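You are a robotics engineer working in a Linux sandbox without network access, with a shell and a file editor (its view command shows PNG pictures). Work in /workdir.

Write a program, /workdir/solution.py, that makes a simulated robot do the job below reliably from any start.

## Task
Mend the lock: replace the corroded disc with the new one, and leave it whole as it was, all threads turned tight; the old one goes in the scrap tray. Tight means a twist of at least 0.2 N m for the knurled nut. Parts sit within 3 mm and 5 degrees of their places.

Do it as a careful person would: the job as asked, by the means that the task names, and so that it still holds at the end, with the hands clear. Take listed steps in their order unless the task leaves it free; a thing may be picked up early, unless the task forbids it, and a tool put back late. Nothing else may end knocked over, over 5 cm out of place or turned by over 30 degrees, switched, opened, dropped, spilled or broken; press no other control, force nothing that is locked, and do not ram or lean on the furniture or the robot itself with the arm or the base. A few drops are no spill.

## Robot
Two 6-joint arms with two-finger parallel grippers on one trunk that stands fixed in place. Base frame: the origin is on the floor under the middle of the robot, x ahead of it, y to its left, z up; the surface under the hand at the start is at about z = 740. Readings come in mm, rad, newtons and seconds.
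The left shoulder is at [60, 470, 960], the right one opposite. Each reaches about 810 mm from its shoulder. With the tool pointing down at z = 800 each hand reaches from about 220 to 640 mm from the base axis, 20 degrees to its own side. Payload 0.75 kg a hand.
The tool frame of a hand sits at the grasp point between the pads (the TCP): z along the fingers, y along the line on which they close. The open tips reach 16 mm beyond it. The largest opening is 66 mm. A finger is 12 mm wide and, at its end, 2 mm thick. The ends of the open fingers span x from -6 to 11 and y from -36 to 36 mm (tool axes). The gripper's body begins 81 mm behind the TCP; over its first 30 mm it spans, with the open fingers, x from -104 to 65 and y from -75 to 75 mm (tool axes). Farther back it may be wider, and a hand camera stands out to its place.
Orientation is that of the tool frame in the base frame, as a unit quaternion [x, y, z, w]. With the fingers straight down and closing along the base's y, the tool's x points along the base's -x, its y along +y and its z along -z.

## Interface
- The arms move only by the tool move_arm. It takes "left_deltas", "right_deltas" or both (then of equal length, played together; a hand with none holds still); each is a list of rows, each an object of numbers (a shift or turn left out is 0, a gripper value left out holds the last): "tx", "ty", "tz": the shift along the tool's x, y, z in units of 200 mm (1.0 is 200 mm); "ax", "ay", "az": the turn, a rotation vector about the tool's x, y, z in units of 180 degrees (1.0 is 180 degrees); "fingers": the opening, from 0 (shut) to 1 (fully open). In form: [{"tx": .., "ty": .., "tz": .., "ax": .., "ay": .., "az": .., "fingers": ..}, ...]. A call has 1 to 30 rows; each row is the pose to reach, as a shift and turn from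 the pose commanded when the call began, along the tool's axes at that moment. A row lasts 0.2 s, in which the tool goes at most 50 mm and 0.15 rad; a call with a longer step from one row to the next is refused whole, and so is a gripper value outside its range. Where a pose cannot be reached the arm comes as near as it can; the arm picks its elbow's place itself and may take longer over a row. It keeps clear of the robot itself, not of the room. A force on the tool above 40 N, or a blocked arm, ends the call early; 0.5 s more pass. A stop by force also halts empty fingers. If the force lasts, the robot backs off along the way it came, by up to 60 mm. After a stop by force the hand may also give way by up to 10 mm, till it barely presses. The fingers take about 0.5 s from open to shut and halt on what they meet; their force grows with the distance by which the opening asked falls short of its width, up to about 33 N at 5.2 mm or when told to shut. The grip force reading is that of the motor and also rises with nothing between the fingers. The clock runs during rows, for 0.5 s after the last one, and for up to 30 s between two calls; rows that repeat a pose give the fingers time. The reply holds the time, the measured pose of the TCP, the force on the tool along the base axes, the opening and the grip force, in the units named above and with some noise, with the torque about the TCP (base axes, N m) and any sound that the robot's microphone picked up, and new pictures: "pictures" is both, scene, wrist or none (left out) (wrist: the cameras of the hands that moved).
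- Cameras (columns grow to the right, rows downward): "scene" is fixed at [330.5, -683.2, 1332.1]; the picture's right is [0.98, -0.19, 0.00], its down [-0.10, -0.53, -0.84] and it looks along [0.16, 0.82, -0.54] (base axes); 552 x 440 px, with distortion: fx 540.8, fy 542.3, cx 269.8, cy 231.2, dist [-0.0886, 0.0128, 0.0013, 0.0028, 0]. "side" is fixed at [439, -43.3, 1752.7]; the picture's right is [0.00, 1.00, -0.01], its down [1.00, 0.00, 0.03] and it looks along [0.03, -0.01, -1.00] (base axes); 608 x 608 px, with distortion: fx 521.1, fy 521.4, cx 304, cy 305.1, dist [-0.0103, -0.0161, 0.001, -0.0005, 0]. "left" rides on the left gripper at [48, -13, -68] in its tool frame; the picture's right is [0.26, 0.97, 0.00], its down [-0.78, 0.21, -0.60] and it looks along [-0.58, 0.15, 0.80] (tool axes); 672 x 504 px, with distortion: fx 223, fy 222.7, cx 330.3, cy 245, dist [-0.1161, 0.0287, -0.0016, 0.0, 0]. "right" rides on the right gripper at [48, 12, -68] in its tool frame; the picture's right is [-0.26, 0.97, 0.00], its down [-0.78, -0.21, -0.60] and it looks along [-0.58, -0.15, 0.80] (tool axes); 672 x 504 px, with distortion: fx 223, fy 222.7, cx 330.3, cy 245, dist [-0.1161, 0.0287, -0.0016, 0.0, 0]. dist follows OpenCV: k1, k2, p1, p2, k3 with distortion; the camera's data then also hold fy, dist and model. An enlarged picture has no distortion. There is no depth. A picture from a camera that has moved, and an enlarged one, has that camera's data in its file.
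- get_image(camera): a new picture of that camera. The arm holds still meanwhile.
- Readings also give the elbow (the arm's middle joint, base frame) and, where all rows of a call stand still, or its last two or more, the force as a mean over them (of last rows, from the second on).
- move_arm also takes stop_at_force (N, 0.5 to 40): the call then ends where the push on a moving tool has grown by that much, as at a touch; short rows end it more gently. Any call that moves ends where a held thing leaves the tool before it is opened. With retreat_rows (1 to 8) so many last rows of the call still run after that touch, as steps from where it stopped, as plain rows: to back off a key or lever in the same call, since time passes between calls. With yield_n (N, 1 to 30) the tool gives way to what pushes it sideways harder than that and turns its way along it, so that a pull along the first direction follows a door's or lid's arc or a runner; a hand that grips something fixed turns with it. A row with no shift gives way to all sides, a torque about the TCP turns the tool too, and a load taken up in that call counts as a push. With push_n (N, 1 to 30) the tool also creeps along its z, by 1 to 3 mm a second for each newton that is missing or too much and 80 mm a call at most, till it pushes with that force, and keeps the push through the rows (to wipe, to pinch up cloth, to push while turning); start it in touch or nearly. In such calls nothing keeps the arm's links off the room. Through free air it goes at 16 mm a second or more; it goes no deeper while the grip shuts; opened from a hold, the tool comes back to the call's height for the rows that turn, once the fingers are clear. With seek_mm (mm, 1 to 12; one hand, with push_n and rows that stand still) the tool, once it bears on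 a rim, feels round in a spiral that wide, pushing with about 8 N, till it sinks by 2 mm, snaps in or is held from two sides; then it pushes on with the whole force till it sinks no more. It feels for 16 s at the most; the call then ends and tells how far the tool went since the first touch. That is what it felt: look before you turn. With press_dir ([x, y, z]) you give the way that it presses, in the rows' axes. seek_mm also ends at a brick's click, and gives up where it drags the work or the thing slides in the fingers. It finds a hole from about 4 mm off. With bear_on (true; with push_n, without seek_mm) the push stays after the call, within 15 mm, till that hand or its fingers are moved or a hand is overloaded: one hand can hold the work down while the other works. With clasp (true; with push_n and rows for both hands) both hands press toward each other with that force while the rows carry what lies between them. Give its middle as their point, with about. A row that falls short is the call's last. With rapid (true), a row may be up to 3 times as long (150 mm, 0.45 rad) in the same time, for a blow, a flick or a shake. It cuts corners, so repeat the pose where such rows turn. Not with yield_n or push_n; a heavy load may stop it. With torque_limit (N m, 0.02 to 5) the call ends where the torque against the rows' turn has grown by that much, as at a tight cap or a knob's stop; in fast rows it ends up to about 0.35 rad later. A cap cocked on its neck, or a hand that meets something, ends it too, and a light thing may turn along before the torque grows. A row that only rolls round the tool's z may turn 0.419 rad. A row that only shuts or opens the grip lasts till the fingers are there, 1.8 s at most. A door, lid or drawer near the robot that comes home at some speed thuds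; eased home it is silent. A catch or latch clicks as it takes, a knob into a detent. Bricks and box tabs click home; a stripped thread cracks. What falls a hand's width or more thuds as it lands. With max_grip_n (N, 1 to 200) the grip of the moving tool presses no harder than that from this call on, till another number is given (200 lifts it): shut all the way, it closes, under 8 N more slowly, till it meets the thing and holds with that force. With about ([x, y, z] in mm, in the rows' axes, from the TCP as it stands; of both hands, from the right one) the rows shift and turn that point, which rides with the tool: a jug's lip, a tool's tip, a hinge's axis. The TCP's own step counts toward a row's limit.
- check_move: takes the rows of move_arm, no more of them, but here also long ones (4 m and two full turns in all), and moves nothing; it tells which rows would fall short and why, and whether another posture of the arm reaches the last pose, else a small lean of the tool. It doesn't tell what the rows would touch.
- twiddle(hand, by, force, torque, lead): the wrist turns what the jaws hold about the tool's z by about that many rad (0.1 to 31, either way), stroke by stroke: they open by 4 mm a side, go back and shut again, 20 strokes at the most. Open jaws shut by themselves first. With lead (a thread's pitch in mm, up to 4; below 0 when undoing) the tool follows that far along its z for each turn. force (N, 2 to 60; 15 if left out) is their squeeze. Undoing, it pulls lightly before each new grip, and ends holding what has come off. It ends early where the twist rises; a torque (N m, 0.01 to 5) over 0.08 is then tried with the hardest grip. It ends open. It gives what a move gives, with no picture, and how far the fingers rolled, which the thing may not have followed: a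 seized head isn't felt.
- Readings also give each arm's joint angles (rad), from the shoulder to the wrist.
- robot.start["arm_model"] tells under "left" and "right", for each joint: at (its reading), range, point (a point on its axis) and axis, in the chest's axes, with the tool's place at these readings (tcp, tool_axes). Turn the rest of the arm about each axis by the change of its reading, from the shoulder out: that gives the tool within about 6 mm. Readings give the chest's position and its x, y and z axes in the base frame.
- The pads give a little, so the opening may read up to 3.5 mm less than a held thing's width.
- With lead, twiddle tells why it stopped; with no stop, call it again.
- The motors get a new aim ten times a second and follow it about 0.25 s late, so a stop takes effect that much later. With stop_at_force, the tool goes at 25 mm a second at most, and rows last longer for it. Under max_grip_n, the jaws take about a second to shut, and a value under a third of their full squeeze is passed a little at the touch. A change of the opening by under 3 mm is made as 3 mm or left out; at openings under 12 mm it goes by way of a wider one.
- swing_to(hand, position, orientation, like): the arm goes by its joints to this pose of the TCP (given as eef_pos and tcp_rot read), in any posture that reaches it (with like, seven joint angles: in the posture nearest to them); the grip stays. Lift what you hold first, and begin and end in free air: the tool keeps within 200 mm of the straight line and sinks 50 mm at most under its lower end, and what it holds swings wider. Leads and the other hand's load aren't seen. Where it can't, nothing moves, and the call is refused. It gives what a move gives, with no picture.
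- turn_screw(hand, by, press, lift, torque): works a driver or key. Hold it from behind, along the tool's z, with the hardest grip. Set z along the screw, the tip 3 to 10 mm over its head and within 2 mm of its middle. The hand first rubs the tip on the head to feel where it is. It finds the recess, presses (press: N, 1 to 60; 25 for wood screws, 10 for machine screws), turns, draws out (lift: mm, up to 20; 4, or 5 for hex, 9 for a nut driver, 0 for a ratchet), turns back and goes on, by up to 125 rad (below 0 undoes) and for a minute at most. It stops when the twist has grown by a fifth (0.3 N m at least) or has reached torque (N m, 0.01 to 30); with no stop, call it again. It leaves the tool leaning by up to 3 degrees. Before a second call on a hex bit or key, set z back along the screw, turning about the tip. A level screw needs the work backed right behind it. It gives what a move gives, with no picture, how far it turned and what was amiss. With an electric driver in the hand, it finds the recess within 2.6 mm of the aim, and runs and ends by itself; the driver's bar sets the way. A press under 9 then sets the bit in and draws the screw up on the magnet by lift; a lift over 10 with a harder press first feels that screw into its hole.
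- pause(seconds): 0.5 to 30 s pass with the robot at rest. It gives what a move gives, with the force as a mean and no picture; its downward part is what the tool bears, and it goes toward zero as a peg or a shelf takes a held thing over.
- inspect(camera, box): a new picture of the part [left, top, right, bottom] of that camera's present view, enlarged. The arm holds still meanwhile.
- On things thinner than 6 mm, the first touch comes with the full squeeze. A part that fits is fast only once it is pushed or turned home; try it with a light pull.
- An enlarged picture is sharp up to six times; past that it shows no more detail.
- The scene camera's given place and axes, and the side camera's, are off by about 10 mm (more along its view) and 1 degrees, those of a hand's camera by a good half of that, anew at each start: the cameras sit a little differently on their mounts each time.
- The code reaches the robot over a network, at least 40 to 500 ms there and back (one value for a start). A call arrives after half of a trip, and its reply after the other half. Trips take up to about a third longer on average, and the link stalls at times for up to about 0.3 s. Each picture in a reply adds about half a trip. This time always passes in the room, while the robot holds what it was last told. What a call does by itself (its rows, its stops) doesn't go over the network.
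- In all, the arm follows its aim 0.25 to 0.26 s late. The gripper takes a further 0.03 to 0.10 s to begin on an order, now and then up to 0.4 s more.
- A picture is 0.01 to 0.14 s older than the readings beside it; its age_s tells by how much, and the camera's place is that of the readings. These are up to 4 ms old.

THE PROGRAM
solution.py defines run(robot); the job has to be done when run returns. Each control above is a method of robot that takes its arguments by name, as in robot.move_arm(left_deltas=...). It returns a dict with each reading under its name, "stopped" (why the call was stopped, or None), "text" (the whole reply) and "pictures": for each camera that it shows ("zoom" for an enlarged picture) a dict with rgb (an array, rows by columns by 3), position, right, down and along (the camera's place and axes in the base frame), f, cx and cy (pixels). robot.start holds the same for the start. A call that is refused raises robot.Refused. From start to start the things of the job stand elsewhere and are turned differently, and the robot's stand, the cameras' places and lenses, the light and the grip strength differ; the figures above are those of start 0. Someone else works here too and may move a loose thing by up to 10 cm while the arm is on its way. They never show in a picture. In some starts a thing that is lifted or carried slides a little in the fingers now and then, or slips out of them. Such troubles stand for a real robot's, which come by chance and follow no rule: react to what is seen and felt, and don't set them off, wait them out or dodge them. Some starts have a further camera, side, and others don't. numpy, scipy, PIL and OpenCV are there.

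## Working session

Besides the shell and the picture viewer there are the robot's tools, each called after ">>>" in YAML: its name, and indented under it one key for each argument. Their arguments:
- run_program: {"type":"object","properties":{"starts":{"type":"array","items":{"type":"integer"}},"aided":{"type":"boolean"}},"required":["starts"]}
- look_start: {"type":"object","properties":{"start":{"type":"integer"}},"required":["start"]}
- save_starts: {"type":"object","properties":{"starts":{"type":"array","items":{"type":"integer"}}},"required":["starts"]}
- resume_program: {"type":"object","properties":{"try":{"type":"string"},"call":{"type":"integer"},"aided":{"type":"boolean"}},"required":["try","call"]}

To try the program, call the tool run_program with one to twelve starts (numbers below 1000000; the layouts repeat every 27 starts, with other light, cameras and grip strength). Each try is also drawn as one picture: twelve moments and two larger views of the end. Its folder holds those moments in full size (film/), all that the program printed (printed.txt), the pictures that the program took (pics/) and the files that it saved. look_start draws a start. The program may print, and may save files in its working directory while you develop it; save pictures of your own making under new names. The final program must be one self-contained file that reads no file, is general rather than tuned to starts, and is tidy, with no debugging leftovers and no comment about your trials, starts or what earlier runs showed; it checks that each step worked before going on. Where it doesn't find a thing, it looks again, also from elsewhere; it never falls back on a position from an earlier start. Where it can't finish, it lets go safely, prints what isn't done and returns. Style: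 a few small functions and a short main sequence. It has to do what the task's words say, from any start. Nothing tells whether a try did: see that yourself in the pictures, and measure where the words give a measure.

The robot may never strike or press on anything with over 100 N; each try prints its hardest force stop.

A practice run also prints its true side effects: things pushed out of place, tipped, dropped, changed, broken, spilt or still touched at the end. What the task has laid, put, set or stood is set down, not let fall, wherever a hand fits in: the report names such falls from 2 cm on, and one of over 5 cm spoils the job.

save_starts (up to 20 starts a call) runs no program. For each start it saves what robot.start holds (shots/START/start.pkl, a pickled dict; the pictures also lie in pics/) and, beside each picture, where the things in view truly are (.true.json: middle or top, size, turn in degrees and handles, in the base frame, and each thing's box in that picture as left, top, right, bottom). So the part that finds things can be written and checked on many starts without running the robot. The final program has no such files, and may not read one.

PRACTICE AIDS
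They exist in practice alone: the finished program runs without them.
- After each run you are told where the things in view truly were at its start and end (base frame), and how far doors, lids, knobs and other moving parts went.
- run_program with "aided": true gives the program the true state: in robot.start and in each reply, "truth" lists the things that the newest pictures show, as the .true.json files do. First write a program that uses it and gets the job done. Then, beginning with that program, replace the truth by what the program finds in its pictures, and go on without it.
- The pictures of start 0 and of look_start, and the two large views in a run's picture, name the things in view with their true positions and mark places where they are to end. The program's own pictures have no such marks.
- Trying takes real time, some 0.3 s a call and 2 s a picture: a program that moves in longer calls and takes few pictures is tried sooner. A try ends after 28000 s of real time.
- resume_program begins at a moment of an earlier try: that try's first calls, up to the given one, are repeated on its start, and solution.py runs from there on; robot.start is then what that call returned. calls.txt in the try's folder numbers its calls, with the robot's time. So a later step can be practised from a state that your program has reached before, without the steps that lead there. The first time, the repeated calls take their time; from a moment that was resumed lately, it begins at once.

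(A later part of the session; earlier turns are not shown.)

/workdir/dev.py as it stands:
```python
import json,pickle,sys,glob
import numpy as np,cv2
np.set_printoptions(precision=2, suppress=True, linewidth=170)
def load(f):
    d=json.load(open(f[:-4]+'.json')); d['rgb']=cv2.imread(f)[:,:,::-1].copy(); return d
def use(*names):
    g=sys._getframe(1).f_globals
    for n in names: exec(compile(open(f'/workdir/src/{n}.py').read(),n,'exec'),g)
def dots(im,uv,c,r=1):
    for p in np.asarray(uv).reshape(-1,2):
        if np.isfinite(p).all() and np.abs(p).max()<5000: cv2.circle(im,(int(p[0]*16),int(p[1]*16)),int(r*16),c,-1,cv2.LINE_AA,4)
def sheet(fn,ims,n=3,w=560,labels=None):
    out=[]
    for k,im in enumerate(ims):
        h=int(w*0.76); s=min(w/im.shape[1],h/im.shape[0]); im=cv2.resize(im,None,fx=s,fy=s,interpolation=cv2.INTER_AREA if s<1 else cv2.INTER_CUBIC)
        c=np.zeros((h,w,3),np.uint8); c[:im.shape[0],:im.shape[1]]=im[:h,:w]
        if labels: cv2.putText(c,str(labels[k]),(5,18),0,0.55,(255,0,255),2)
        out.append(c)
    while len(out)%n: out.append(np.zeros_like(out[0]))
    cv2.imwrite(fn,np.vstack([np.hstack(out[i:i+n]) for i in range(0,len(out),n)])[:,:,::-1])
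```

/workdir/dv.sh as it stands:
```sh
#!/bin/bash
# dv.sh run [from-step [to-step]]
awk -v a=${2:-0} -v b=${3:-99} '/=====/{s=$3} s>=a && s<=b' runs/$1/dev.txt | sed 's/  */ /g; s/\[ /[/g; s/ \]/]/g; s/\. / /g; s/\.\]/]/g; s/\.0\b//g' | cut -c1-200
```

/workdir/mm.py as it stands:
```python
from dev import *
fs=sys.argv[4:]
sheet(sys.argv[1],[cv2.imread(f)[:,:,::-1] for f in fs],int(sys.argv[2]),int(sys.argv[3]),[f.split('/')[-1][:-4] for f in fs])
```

```bash
cd /workdir; python3 mm.py v/a.png 3 600 runs/022_start201/d0225* runs/022_start201/d0228* runs/022_start200/d0172* runs/022_start200/d0184* runs/022_start200/d0028*; ./dv.sh 022_start200 3 4;  ./dv.sh 022_start201 2 4 | grep -v "load\|grasp"
```

```text
[43] ===== 3 take off knob 2 t 62.2 real 69
[43] grasp knob left 0.3 -49 0.15
[46] sight l 12 0.8 [2.6 -0.7 -1.1] [0.7 -1.2 0.6]
[48] sight l 0 0.73 [-0.8 -0.1 0] [-0.1 0.2 -0.2]
[49] examine knob 0.97 0.88 [0.4 -0.4 1] [0.2 0.9 -0.4] at [467.8 48.9 790.5] 0.3 T[467 49 799] z791 y-90 t0
[51] sight l 0 0.79 [-1.2 0.1 0.7] [-0.6 -0.2 -0.3]
[51] landed [-1.2 0.7 -1.3]
[53] !! left t 75.7 [466.6 49.7 822.6] F [-1.4 0.4 -3.2] w 23.9 None ['heard: pop']
[55] load knob 0.92 0.87 [-0.6 0.3 -0.9] [-0.8 0.7 -1.2] w 23.9
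[55] park knob 1.4 [360 24 738.5] 1
[58] load knob 0.92 0.88 [0.1 0.1 0.2] [0.2 -0.6 0.7] w 23.9
[63] set down knob [1.2 -1 0.2] [0.7 0.9 12.5]
[67] ===== 4 take off knob 3 t 93.7 real 109
[67] grasp knob left 1.1 -49 0.3
[70] sight l 12 0.72 [2.6 -0.8 -0.6] [0.7 0.4 0.4]
[72] sight l 0 0.61 [-1.6 0.5 0.1] [-0.2 -0.7 -0.3]
[73] examine knob 0.97 0.87 [-0.1 -0 -0.4] [-0.2 0.3 -0.8] at [467.9 3.3 789.1] -0 T[467 3 799] z791 y-90 t0
[75] sight l 0 0.67 [-0.5 -0.3 0.2] [0.4 2 0.3]
[77] sight l 0 0.68 [-0.6 0.1 1] [-0.3 0.6 -0.1]
[79] sight l 0 0.67 [0.1 -0.2 0.2] [-0 0.2 0]
[79] landed [0.5 0.2 -0.8]
[81] !! left t 110.6 [468 2.8 827.3] F [-1.4 1.1 -1.6] w 23.9 None ['heard: pop']
[82] load knob 0.71 0.82 [-0.1 -0.1 0.6] [0.2 0.9 1.4] w 23.9
[82] park knob 1.6 [360 -60 738.5] -19
[85] load knob 0.95 0.85 [-0.3 0.1 0.2] [-0.3 2 -2.7] w 23.9
[88] set down knob [0.8 -2.5 0.8] [-2 3.7 4.7]
[17] ===== 2 take off knob 1 t None real 26
[20] sight l 12 0.79 [0.5 -1.6 -0.5] [0.4 -0.2 1.3]
[22] sight l 0 0.95 [0.1 0 -0.7] [0.3 -0.2 0.2]
[23] examine knob 0.98 0.88 [0.3 -0.2 -0.2] [0.8 -0.1 -0.2] at [471.6 96.1 789.1] -1.4 T[467 95 799] z791 y-90 t0
[25] sight l 0 0.86 [0.8 0.2 0.2] [-0.1 -0 0.1]
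[25] landed [0.2 0.2 -1.9]
[27] !! left t 47.4 [470.9 95.8 821.5] F [-1.9 1.1 -2.5] w 23.8 None ['heard: pop']
[29] park knob 1.4 [360 96 738.3] -21
[37] set down knob [1.9 -2.7 -0.4] [-4.4 6.1 6.4]
[41] ===== 3 take off knob 2 t 68.3 real 70
[44] sight l 12 0.79 [-0.5 0.2 1.4] [-0.3 1.3 -0.3]
[46] sight l 0 0.93 [-0.8 0.5 -0.9] [0.3 0.4 0.1]
[47] examine knob 0.98 0.88 [0.3 -0.1 0.1] [0.3 1 -0.4] at [470.7 50.2 789.4] -1.6 T[467 49 799] z791 y-90 t0
[49] sight l 0 0.86 [-0.1 0.2 0.5] [-0.1 0.8 0.2]
[49] landed [-0.8 -0.8 0.4]
[51] !! left t 84.3 [468.3 51.3 820.9] F [-1.3 0.4 -2.6] w 23.8 None ['heard: pop']
[53] park knob 1.4 [360 12 738.3] -21
[62] set down knob [2.1 -3.7 -0.8] [0.9 -2.5 12.8]
[66] ===== 4 take off knob 3 t 106 real 114
[70] sight r 12 0.81 [3.9 -2.3 -2.3] [0.2 0.9 0.2]
[72] sight r 0 0.71 [-0.3 -0.9 -0.2] [-0.1 0.4 -0]
[73] examine knob 0.98 0.88 [-0.2 0.1 -0] [0.4 0.6 1] at [469.2 4.4 789.3] -0.2 T[467 3 799] z791 y-90 t0
[75] sight r 0 0.66 [-0.9 -0.1 0.5] [0.6 1.6 0.2]
[77] sight r 0 0.64 [0.6 0.1 -0.2] [0.4 0.3 -0.1]
[79] sight r 0 0.63 [-0.2 -0.4 0.1] [-0.2 0.1 -0]
[79] landed [-0.3 0 -2.1]
[81] !! right t 131.8 [469 3.2 819.6] F [-1 0.4 -3.5] w 24 None ['heard: pop']
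[83] park knob 1.7 [360 -72 738.3] -1
[90] set down knob [1.3 1.7 1.4] [-2.1 -1.3 11.3]
```

View /workdir/v/a.png

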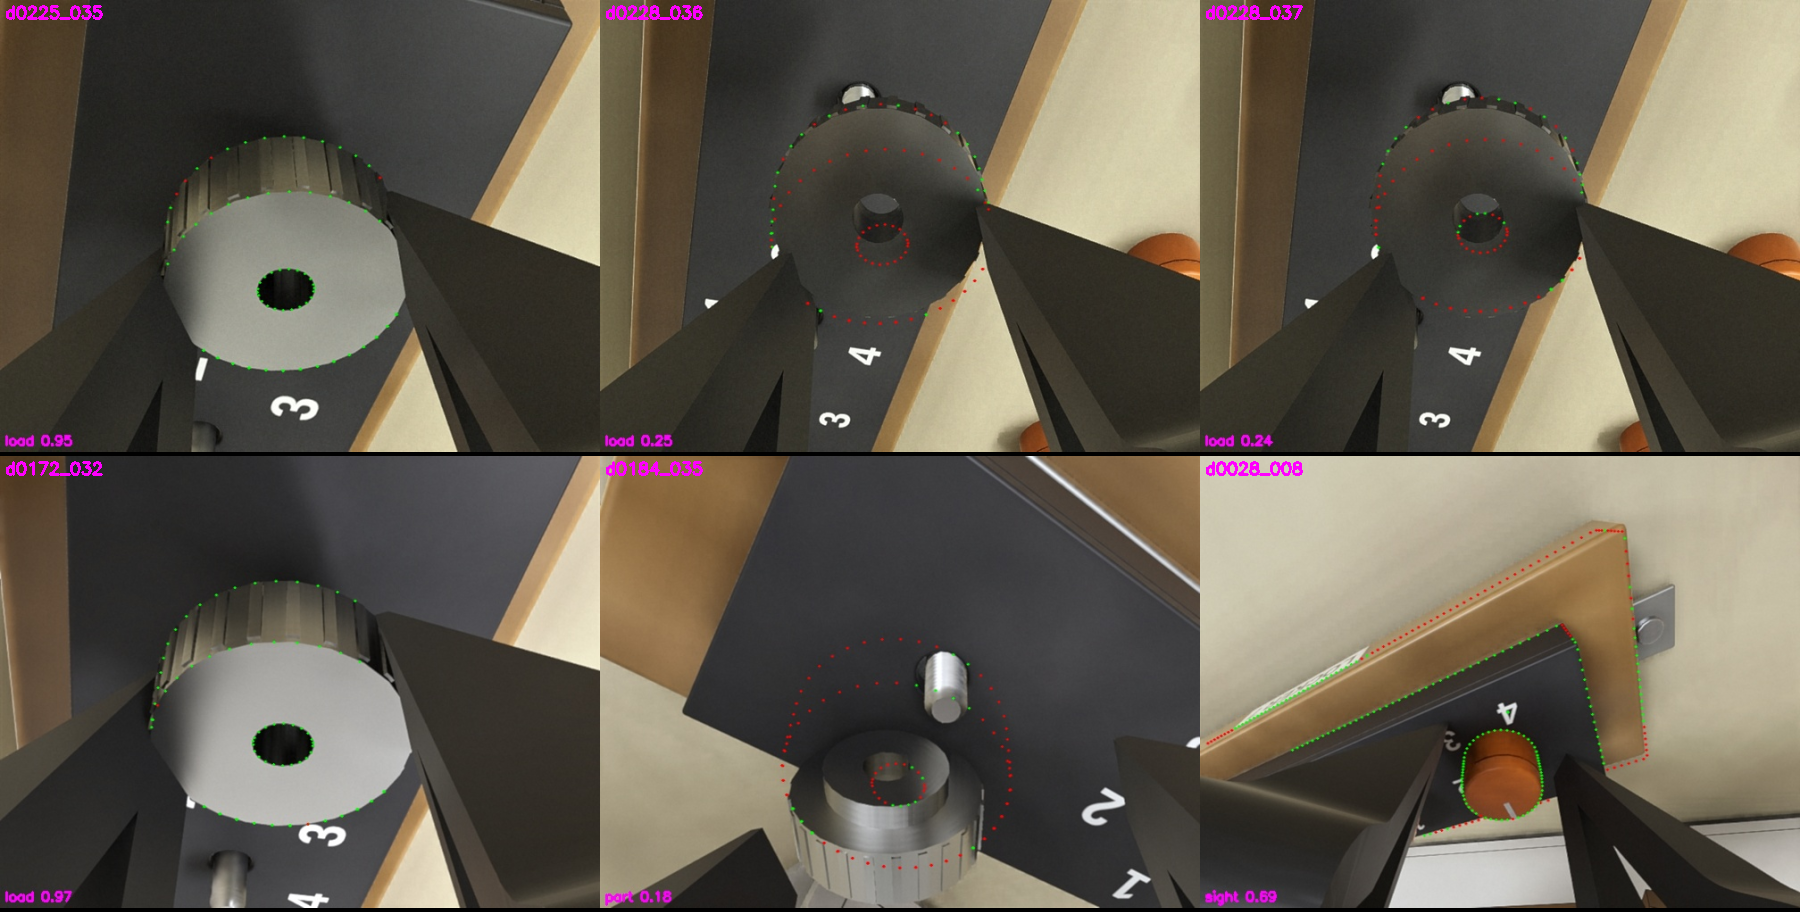

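```bash
cd /workdir; cat > tr.py <<'E'
import sys,pickle,numpy as np
np.set_printoptions(precision=1,suppress=True,linewidth=200)
log=pickle.load(open(f'runs/{sys.argv[1]}/log.pkl','rb')); a,b=int(sys.argv[2]),int(sys.argv[3]); q=None
for e in log:
    if a<=e['call']<=b and e['kind']=='send':
        print(e['call'],e['side'][0],'now',e['now'][:3,3],'dq',None if q is None else np.round((e['joints']-q)*1e3).astype(int),'lead',np.round((e['aim']-e['joints'])*1e3).astype(int),'F',e['force'],'w',e['opening'],'B',np.round(e['lead'][:,:5].T*1e3).astype(int).tolist())
    if e['kind']=='send': q=e['joints']
E
python3 tr.py 022_start200 17 42 | sed 's/  */ /g; s/, /,/g'; python3 tr.py 022_start201 54 64 | sed 's/  */ /g; s/, /,/g'
```

```text
17 r now [ 291.3 -389.9 883.2] dq [-400 -260 834 -52 -580 32] lead [-5 0 3 2 -6 -1] F [0.4 0.6 2.7] w 66.1 B [[-4,2],[-44,-2],[-16,5],[-2,4],[-10,4]]
18 l now [465.8 94.9 832.7] dq [ 372 969 -1263 83 222 -403] lead [ 2 -6 -14 1 2 -3] F [-6.6 5.7 -0.4] w 39.9 B [[-1,3],[-42,1],[-21,2],[-4,4],[-4,10]]
20 l now [466.7 95.7 817.6] dq [ 4 0 51 -18 -68 17] lead [ 3 -48 10 -5 -15 7] F [ 6.3 -4.8 -0.9] w 39.9 B [[-1,2],[-44,-4],[-17,4],[-4,2],[-7,5]]
23 l now [466.2 96. 792. ] dq [ 2 34 25 -6 -60 2] lead [ 3 -12 14 -3 -19 9] F [ 1.5 -1.7 1.2] w 39.9 B [[-1,3],[-47,-4],[-17,8],[-4,2],[-12,5]]
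25 l now [467.9 92.5 794.9] dq [ 3 0 -3 -8 -17 15] lead [ 2 -24 -17 -6 -3 4] F [-3.9 2.1 0.3] w 39.9 B [[-1,3],[-47,-9],[-17,11],[-4,2],[-16,5]]
27 l now [464.6 97.4 790.6] dq [ 2 -12 37 -9 -15 -8] lead [ 0 -51 5 1 -9 -3] F [ 5.2 -5.7 -1. ] w 39.9 B [[-1,2],[-47,-9],[-17,11],[-5,2],[-9,5]]
29 l now [462.5 98.6 790.7] dq [ 0 -2 3 0 -1 0] lead [ 0 -49 1 1 -8 -3] F [ 2.2 -2.9 -1.5] w 23.6 B [[-1,2],[-49,-9],[-17,7],[-1,2],[-9,5]]
30 l now [462.9 97.7 824. ] dq [ 0 -47 -31 2 77 -2] lead [ 0 -50 -11 0 1 -2] F [-1.5 1.4 -3. ] w 23.6 B [[-1,2],[-49,-9],[-17,7],[-1,2],[-9,5]]
31 l now [462.9 97.7 835.6] dq [ 0 -15 -13 0 28 0] lead [ 0 -48 -15 0 3 -2] F [-1. 0.7 -3.3] w 23.6 B [[-1,2],[-49,-9],[-17,7],[-1,2],[-9,5]]
33 l now [356.7 110.7 836.8] dq [ 152 -268 476 -53 -214 212] lead [ 4 -43 5 -5 -7 3] F [ 4.2 -4.5 -0.8] w 23.6 B [[-1,2],[-49,-9],[-17,7],[-1,2],[-9,5]]
36 l now [355.7 111.3 747.8] dq [ 4 173 52 -26 -224 20] lead [ 2 -7 7 -4 -13 -1] F [ 1.4 -1. 2.4] w 23.6 B [[-1,3],[-46,-7],[-17,6],[-4,2],[-8,6]]
37 l now [356. 111.3 744. ] dq [ 1 8 1 -7 -12 3] lead [ -2 -6 6 2 -13 -10] F [ 0.8 -1.6 1. ] w 23.6 B [[-1,2],[-46,-7],[-17,7],[-4,2],[-11,4]]
38 l now [356.4 109.6 740.8] dq [ -1 7 0 6 -16 -6] lead [-3 -5 -5 1 -6 -3] F [-1.3 0.9 2.4] w 23.6 B [[-1,2],[-46,-7],[-17,7],[-4,2],[-11,4]]
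39 l now [358.2 107.7 740.3] dq [-2 4 -5 5 -6 -8] lead [ -1 0 -13 -10 -9 10] F [-5.6 4.7 4.5] w 23.6 B [[-1,2],[-46,-7],[-17,7],[-4,2],[-11,4]]
40 l now [360.1 105.5 740.5] dq [ 1 4 -8 -3 -2 3] lead [ -1 -8 -6 -1 -11 -2] F [-3.4 3.3 1.8] w 23.6 B [[-1,2],[-46,-7],[-17,7],[-4,2],[-11,4]]
41 l now [361.3 104.1 740.6] dq [ 0 0 0 -3 -9 5] lead [-2 -8 -6 2 -2 -7] F [-1.8 1.4 0.6] w 39.5 B [[-1,2],[-46,-7],[-17,7],[-4,2],[-11,4]]
42 l now [362.4 101.7 772.8] dq [ 0 -68 -9 12 69 -13] lead [ -1 -44 -12 -2 4 1] F [-0.5 1. -2.4] w 39.5 B [[-1,2],[-46,-7],[-17,7],[-4,2],[-11,4]]
54 l now [358.3 13.8 831.7] dq [ 188 -161 302 15 -154 -133] lead [ 3 -45 -2 -1 0 -2] F [ 4.2 -6.9 -1.5] w 23.8 B [[0,2],[-44,-9],[-17,6],[-1,5],[-8,2]]
57 l now [358.3 12.7 753.1] dq [ -2 132 42 1 -178 -12] lead [-2 -4 0 2 -6 -2] F [ 0.4 -2.2 0.4] w 23.8 B [[0,2],[-45,-9],[-19,1],[-1,1],[-3,4]]
58 l now [359.2 11. 750.9] dq [ -1 5 -1 3 -12 -5] lead [ -3 -4 -10 -1 2 4] F [-0.3 0.4 2.2] w 23.8 B [[-2,2],[-43,-6],[-19,0],[-1,1],[-5,4]]
59 l now [358.2 14.4 744.4] dq [-1 13 -2 -3 7 5] lead [-2 -9 -7 -1 -3 4] F [-3.9 4.1 1.9] w 23.8 B [[-2,2],[-43,-6],[-19,0],[-1,1],[-5,4]]
60 l now [358.6 13.7 742.1] dq [ 0 3 4 0 -14 2] lead [-2 -5 -2 -1 -4 3] F [-0.1 -1.8 1.8] w 23.8 B [[-2,2],[-43,-6],[-19,0],[-1,1],[-5,4]]
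61 l now [360.3 10.8 740.7] dq [ 0 10 -15 0 0 0] lead [ -2 -8 -7 -1 -11 4] F [-3.4 4.9 1.9] w 23.8 B [[-2,2],[-43,-6],[-19,0],[-1,1],[-5,4]]
62 l now [361.2 9.7 740.9] dq [ -1 -3 7 0 -16 1] lead [-2 2 5 -2 -2 3] F [ 0.9 -2.5 12.8] w 23.8 B [[-2,2],[-43,-6],[-19,0],[-1,1],[-5,4]]
63 l now [361.5 9.1 740.9] dq [ 0 -1 3 1 -7 4] lead [-1 -3 -3 -2 0 -1] F [ 2.1 -0.3 4.2] w 23.8 B [[-2,2],[-43,-6],[-19,0],[-1,1],[-5,4]]
64 l now [361.8 8.6 740.3] dq [ 0 2 -1 -2 -3 0] lead [-1 -5 -2 -1 3 -1] F [ 1.4 -1.8 1.5] w 39.7 B [[-2,2],[-43,-6],[-19,0],[-1,1],[-5,4]]
```

```bash
cd /workdir; ls; wc -l src/*.py; cat mk.sh dv.sh
```

```text
__pycache__
an1.py
an10.py
an11.py
an12.py
an13.py
an14.py
an15.py
an16.py
an17.py
an18.py
an19.py
an2.py
an20.py
an3.py
an4.py
an5.py
an6.py
an7.py
an8.py
an9.py
dev.py
dv.sh
kin.py
list2.py
list_starts.py
mk.sh
mm.py
mont.py
old
pics
plot.py
runs
shots
solution.py
src
start0
tr.py
v
   259 src/bench.py
    55 src/chain.py
    76 src/chart.py
    66 src/dev2.py
    39 src/devlog.py
    14 src/e0.py
    19 src/e1.py
    37 src/e10.py
    18 src/e11.py
    26 src/e12.py
    20 src/e13.py
    20 src/e14.py
     9 src/e15.py
    19 src/e2.py
    31 src/e3.py
    44 src/e4.py
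    10 src/e5.py
    15 src/e6.py
    22 src/e7.py
    21 src/e8.py
    10 src/e9.py
   170 src/edges.py
    37 src/exp_base.py
   103 src/geo.py
   244 src/hand.py
   399 src/job.py
    57 src/marks.py
   124 src/parts.py
  1964 total
#!/bin/bash
# dev build; extra arguments are lines appended
cd /workdir/src; cat geo.py edges.py marks.py parts.py chart.py chain.py hand.py bench.py job.py dev2.py > ../solution.py
for l in "$@"; do echo "$l" >> ../solution.py; done
python3 -m pyflakes ../solution.py 2>/dev/null | grep -v redefinition; python3 -m py_compile ../solution.py
#!/bin/bash
# dv.sh run [from-step [to-step]]
awk -v a=${2:-0} -v b=${3:-99} '/=====/{s=$3} s>=a && s<=b' runs/$1/dev.txt | sed 's/  */ /g; s/\[ /[/g; s/ \]/]/g; s/\. / /g; s/\.\]/]/g; s/\.0\b//g' | cut -c1-200
```

```bash
cd /workdir; cat src/hand.py
```

```text
TIPS = pose((3.6, 0, 16))
WRIST, REACH = 216.0, 584.0
ROW_KEYS = ("tx", "ty", "tz", "ax", "ay", "az")
FULL_OPENING = 66.0
STIFFNESS = np.array([250, 250, 300, 30, 30, 10]) * 1000.0


class Trouble(Exception):
    """A step did not work."""


def hull(opening):
    """Points on the outside of a hand: fingers, body, bracket and camera."""
    fingers = [(x, side * (opening / 2 + 3 + 0.47 * back), -back) for back in (0, 10, 20, 35, 55, 74)
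               for x in (-6 - 0.37 * back, 0, 6 + 0.2 * back) for side in (-1, 1)]
    body = [(x, y, -97) for x in (-40, 0, 40) for y in (-75, -40, 0, 40, 75)]
    bracket = [(x, y, z) for x, z in ((-70, -97), (-108, -97), (-145, -125)) for y in (-30, 0, 30)]
    camera = [(x, y, z) for x, z in ((30, -88), (56, -72), (75, -100)) for y in (-32, -16, 0, 16, 32)]
    return np.array(fingers + body + bracket + camera, float)


class Hand:
    """One arm with its camera. Poses are those of the point between the fingertips, as it truly lies."""

    def __init__(self, robot, side):
        start = robot.start
        self.robot, self.side = robot, side
        self.chain = Chain(start["arm_model"][side], pose(start["chest position"], np.array(start["chest axes"]).T))
        self.chain.tool = self.chain.tool @ TIPS
        self.shoulder = self.chain.points[1]
        self.note(start)
        self.aim = self.joints.copy()
        # How far a joint's aim has to lead it, backward and forward, to get it over its friction.
        self.lead = np.array([[-3, -52, -13, -5, -10, -6], [3, -8, 7, 5, 4, 6]]) / 1000
        self.lens = View(start["pictures"][side])
        self.mount = inverse(self.lens.read) @ self.read
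        self.error = np.zeros(6)
        self.part = self.load = None
        self.adrift = False

    def note(self, reply):
        self.read = pose(reply[self.side + "_eef_pos"],
                         Rotation.from_quat(reply[self.side + "_tcp_rot"]).as_matrix()) @ TIPS
        coarse = np.array(reply[self.side + "_joint angles"])[Chain.MOVING]
        fine = self.chain.solve(self.read, coarse)
        self.joints = coarse if fine is None or np.abs(fine - coarse).max() > 0.05 else fine
        self.opening = reply[self.side + "_grip_width"]
        self.force = np.array(reply[self.side + "_force"])
        self.torque = np.array(reply[self.side + "_torque"])
        self.text = reply.get("text", "")

    def arm(self, place):
        """From the shoulder to the wrist."""
        return place[:3, 3] - WRIST * place[:3, 2] - self.shoulder

    def swivel(self, place):
        """The turn about the vertical from straight ahead to where the arm points."""
        x, y = unit(self.arm(place)[:2])
        return np.array([[x, -y, 0], [y, x, 0], [0, 0, 1]])

    def twist(self, place):
        """How far the hand is turned about the vertical from where the arm points."""
        return yaw_of(self.swivel(place).T @ -place[:3, :3])

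    def truly(self, read):
        shift, twist = self.error.reshape(2, 3) @ self.swivel(read).T
        return pose(read[:3, 3] + shift, turn(twist) @ read[:3, :3])

    def as_read(self, true):
        read = true
        for _ in range(3):
            shift, twist = self.error.reshape(2, 3) @ self.swivel(read).T
            read = pose(true[:3, 3] - shift, turn(-twist) @ true[:3, :3])
        return read

    def correct(self, true, read):
        self.error = (gap(read, true).reshape(2, 3) @ self.swivel(read)).ravel()

    @property
    def now(self):
        return self.truly(self.read)

    @property
    def eye(self):
        return self.now @ inverse(self.mount)

    @property
    def holding(self):
        return self.part is not None and self.opening > self.part.kind.width / 2

    def strain(self, goal):
        """How awkward a pose is for the arm; infinite where it is out of reach."""
        if np.linalg.norm(self.arm(goal)) > REACH + 30 or abs(self.twist(goal)) > 1.95:
            return np.inf
        arm = self.arm(self.as_read(goal))
        if np.linalg.norm(arm) > REACH or np.linalg.norm(arm[:2]) < 190:
            return np.inf
        return self.twist(goal) ** 2 + (max(np.linalg.norm(arm) - REACH + 30, 0) / 12) ** 2

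    def obey(self, call, aim, **arguments):
        """Makes a call that moves the arm to this aim. After a stop, the commanded pose is unknown."""
        try:
            reply = call(**arguments)
        except self.robot.Refused as refusal:
            raise Trouble(f"the {self.side} arm refused a move: {refusal}")
        self.note(reply)
        self.aim = np.array(aim)
        LOG(self, 'send', reply)  # DEV
        if reply["stopped"]:
            self.aim, self.adrift = self.joints.copy(), True
            raise Trouble(f"the {self.side} arm was stopped: {reply['stopped']}")
        if self.part is not None and not self.holding:
            raise Trouble(f"the {self.part.kind.name} slipped out of the {self.side} hand")

    def send(self, aims, opening=None, **options):
        """Plays these joint aims, one a row."""
        back = TIPS @ inverse(self.chain.pose(self.aim))
        rows = []
        for aim in aims:
            step = gap(np.eye(4), back @ self.chain.pose(aim) @ inverse(TIPS))
            rows.append(dict(zip(ROW_KEYS, (step / ([200] * 3 + [np.pi] * 3)).tolist())))
            if opening is not None:
                rows[-1]["fingers"] = min(1.0, opening / FULL_OPENING)
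        self.obey(self.robot.move_arm, aims[-1], **{self.side + "_deltas": rows}, **options)

    def swing(self, aim):
        """Goes by the joints to this aim, which is then known to be the commanded one."""
        tool = self.chain.pose(aim) @ inverse(TIPS)
        self.obey(self.robot.swing_to, aim, hand=self.side, position=tool[:3, 3].tolist(),
                  orientation=Rotation.from_matrix(tool[:3, :3]).as_quat().tolist(), like=np.insert(aim, 2, 0).tolist())
        self.adrift = False

    def joints_for(self, goal, near, slack=0.0):
        """Joint angles for a pose, which may be drawn in toward the shoulder by slack to get within reach."""
        read = self.as_read(goal)
        arm = self.arm(read)
        read[:2, 3] -= unit(arm[:2]) * np.clip(np.linalg.norm(arm) - REACH - 10, 0, slack)
        joints = self.chain.solve(read, near)
        if joints is None or joints[2] < 0.3:
            raise Trouble(f"the {self.side} arm does not reach {goal[:3, 3].round()}")
        return joints

    def course(self, goals, pace, spin):
        """Joint angles, one set a row, along straight lines through these poses."""
        course, start = [self.joints], self.now
        for goal in goals:
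            step = gap(start, goal)
            rows = int(np.ceil(1.3 * max(np.linalg.norm(step[:3]) / pace, np.linalg.norm(step[3:]) / spin, 0.5)))
            for share in np.arange(1, rows + 1) / rows:
                eased = share - 0.6 * np.sin(2 * np.pi * share) / (2 * np.pi) if rows > 2 else share
                course.append(self.joints_for(between(start, goal, eased), course[-1], 40 * (share < 1)))
            start = goal
        return np.array(course)

    def move(self, *goals, pace=25.0, spin=0.09, opening=None, free=True, **options):
        """Goes through these poses, leading each joint by its friction; free means that nothing is touched."""
        course = self.course(goals, pace, spin)
        lead, aims = np.clip(self.aim - self.joints, *self.lead), []
        for before, joints in zip(course, course[1:]):
            wanted = np.clip(lead + (joints - before) * 500 * np.diff(self.lead, axis=0)[0], *self.lead)
            if np.abs(wanted - lead)[1] > 0.02 or not aims:
                aims.append(before + lead + 0.75 * (wanted - lead))
            lead = wanted
            aims.append(joints + lead)
        aims = list(short_steps(self.chain, self.aim, aims, 0.4 if options.get("rapid") else 0.14))
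        for first in range(0, len(aims), 30):
            self.send(aims[first:first + 30], opening, **options)
        if free and not self.adrift:
            self.learn(lead, course)

    def learn(self, lead, course):
        """Brings the leads nearer to those that would have ended this course on its goal."""
        late = np.clip(course[-1] - self.joints, -0.012, 0.012)
        far = np.abs(course[-1] - course[0]) > 0.1
        for bound, other in (self.lead, self.lead[::-1]):
            pushed = late * (lead == bound)
            bound += 0.6 * pushed
            other += 0.3 * pushed * far
        self.lead[1] = np.maximum(self.lead[1], self.lead[0] + 0.002)

    def lower(self, goal):
        """Goes down toward this pose in short steps, till something bears the hand."""
        above = self.now[2, 3] - goal[2, 3]
        for height in np.linspace(above, 0, max(2, int(above / 4) + 2))[1:]:
            self.move(raised(goal, height), pace=4, free=False)
            if self.now[2, 3] - goal[2, 3] - height > 3:
                return

    def push_down(self, newtons):
        """Presses harder by about this much without going sideways."""
        self.send([self.aim + self.chain.slopes(self.joints)[0][:3].T @ (-newtons * UP) / STIFFNESS] * 2)

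    def grip(self, opening, force=200):
        self.send([self.aim] * 3, opening, max_grip_n=force)

    def look(self, points=None, margin=0):
        """A picture from this hand, enlarged round these points of the room."""
        if points is None:
            view = View(self.robot.get_image(camera=self.side)["pictures"][self.side])
        else:
            size = self.lens.size
            spots = np.clip(self.lens.pixels(carried(inverse(self.eye), points)), 0, size)
            low, high = spots.min(0) - margin, spots.max(0) + margin
            half = size * np.clip(((high - low) / size).max(), 1 / 6, 0.62) / 2
            middle = np.clip((low + high) / 2, half, size - half)
            box = [int(edge) for edge in (*middle - half, *middle + half)]
            view = View(self.robot.inspect(camera=self.side, box=box)["pictures"]["zoom"])
        LOG(self, 'look', view)  # DEV
        return view

    def fingers(self):
        return fingers_in_view(self.mount, self.opening)

    def in_the_way(self):
        """The fingers and what they hold, as things that hide others."""
        if self.part is None:
            return self.fingers()
        return self.fingers() + [([self.part.kind.bulk(3)], self.mount @ self.load)]

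    def find_fingers(self):
        """Learns how the camera sits on the hand, from the fingertips in its picture."""
        edges = finger_edges(self.opening)
        view = self.look(carried(self.now, edges[:, :3]), 40)
        start, _ = best_shift(view, self.mount, edges, lattice((17, 14, 20), 1.5), 4)
        mount, share = fit(view, start, lambda seen, reach: edge_matches(view, seen, edges, reach),
                           [10] * 3 + [0.005] * 3, (8, 5, 3, 2))
        if share > 0.8:
            self.mount = mount
        DRAW(view, mount, edge_matches(view, mount, edges, 2), f'fingers {share:.2f} {inverse(mount)[:3,3]}')  # DEV
        return share > 0.8

    def see_load(self):
        """Measures how the part lies in the fingers."""
        kind = self.part.kind
        view = self.look(carried(self.now @ self.load, block(*np.minimum(kind.size[:2] + 5, 48), 0, kind.size[2])), 10)
        for reach in (4, 12):
            seen, share, clear = fit_part(view, self.mount @ self.load, kind, self.fingers(), reach, 0.04)
            NOTE_LOAD(self, view, seen, share, clear)  # DEV
            if share > 0.5:
                self.load = inverse(self.mount) @ seen
                return
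        raise Trouble(f"the {kind.name} does not lie in the fingers as it should")
```

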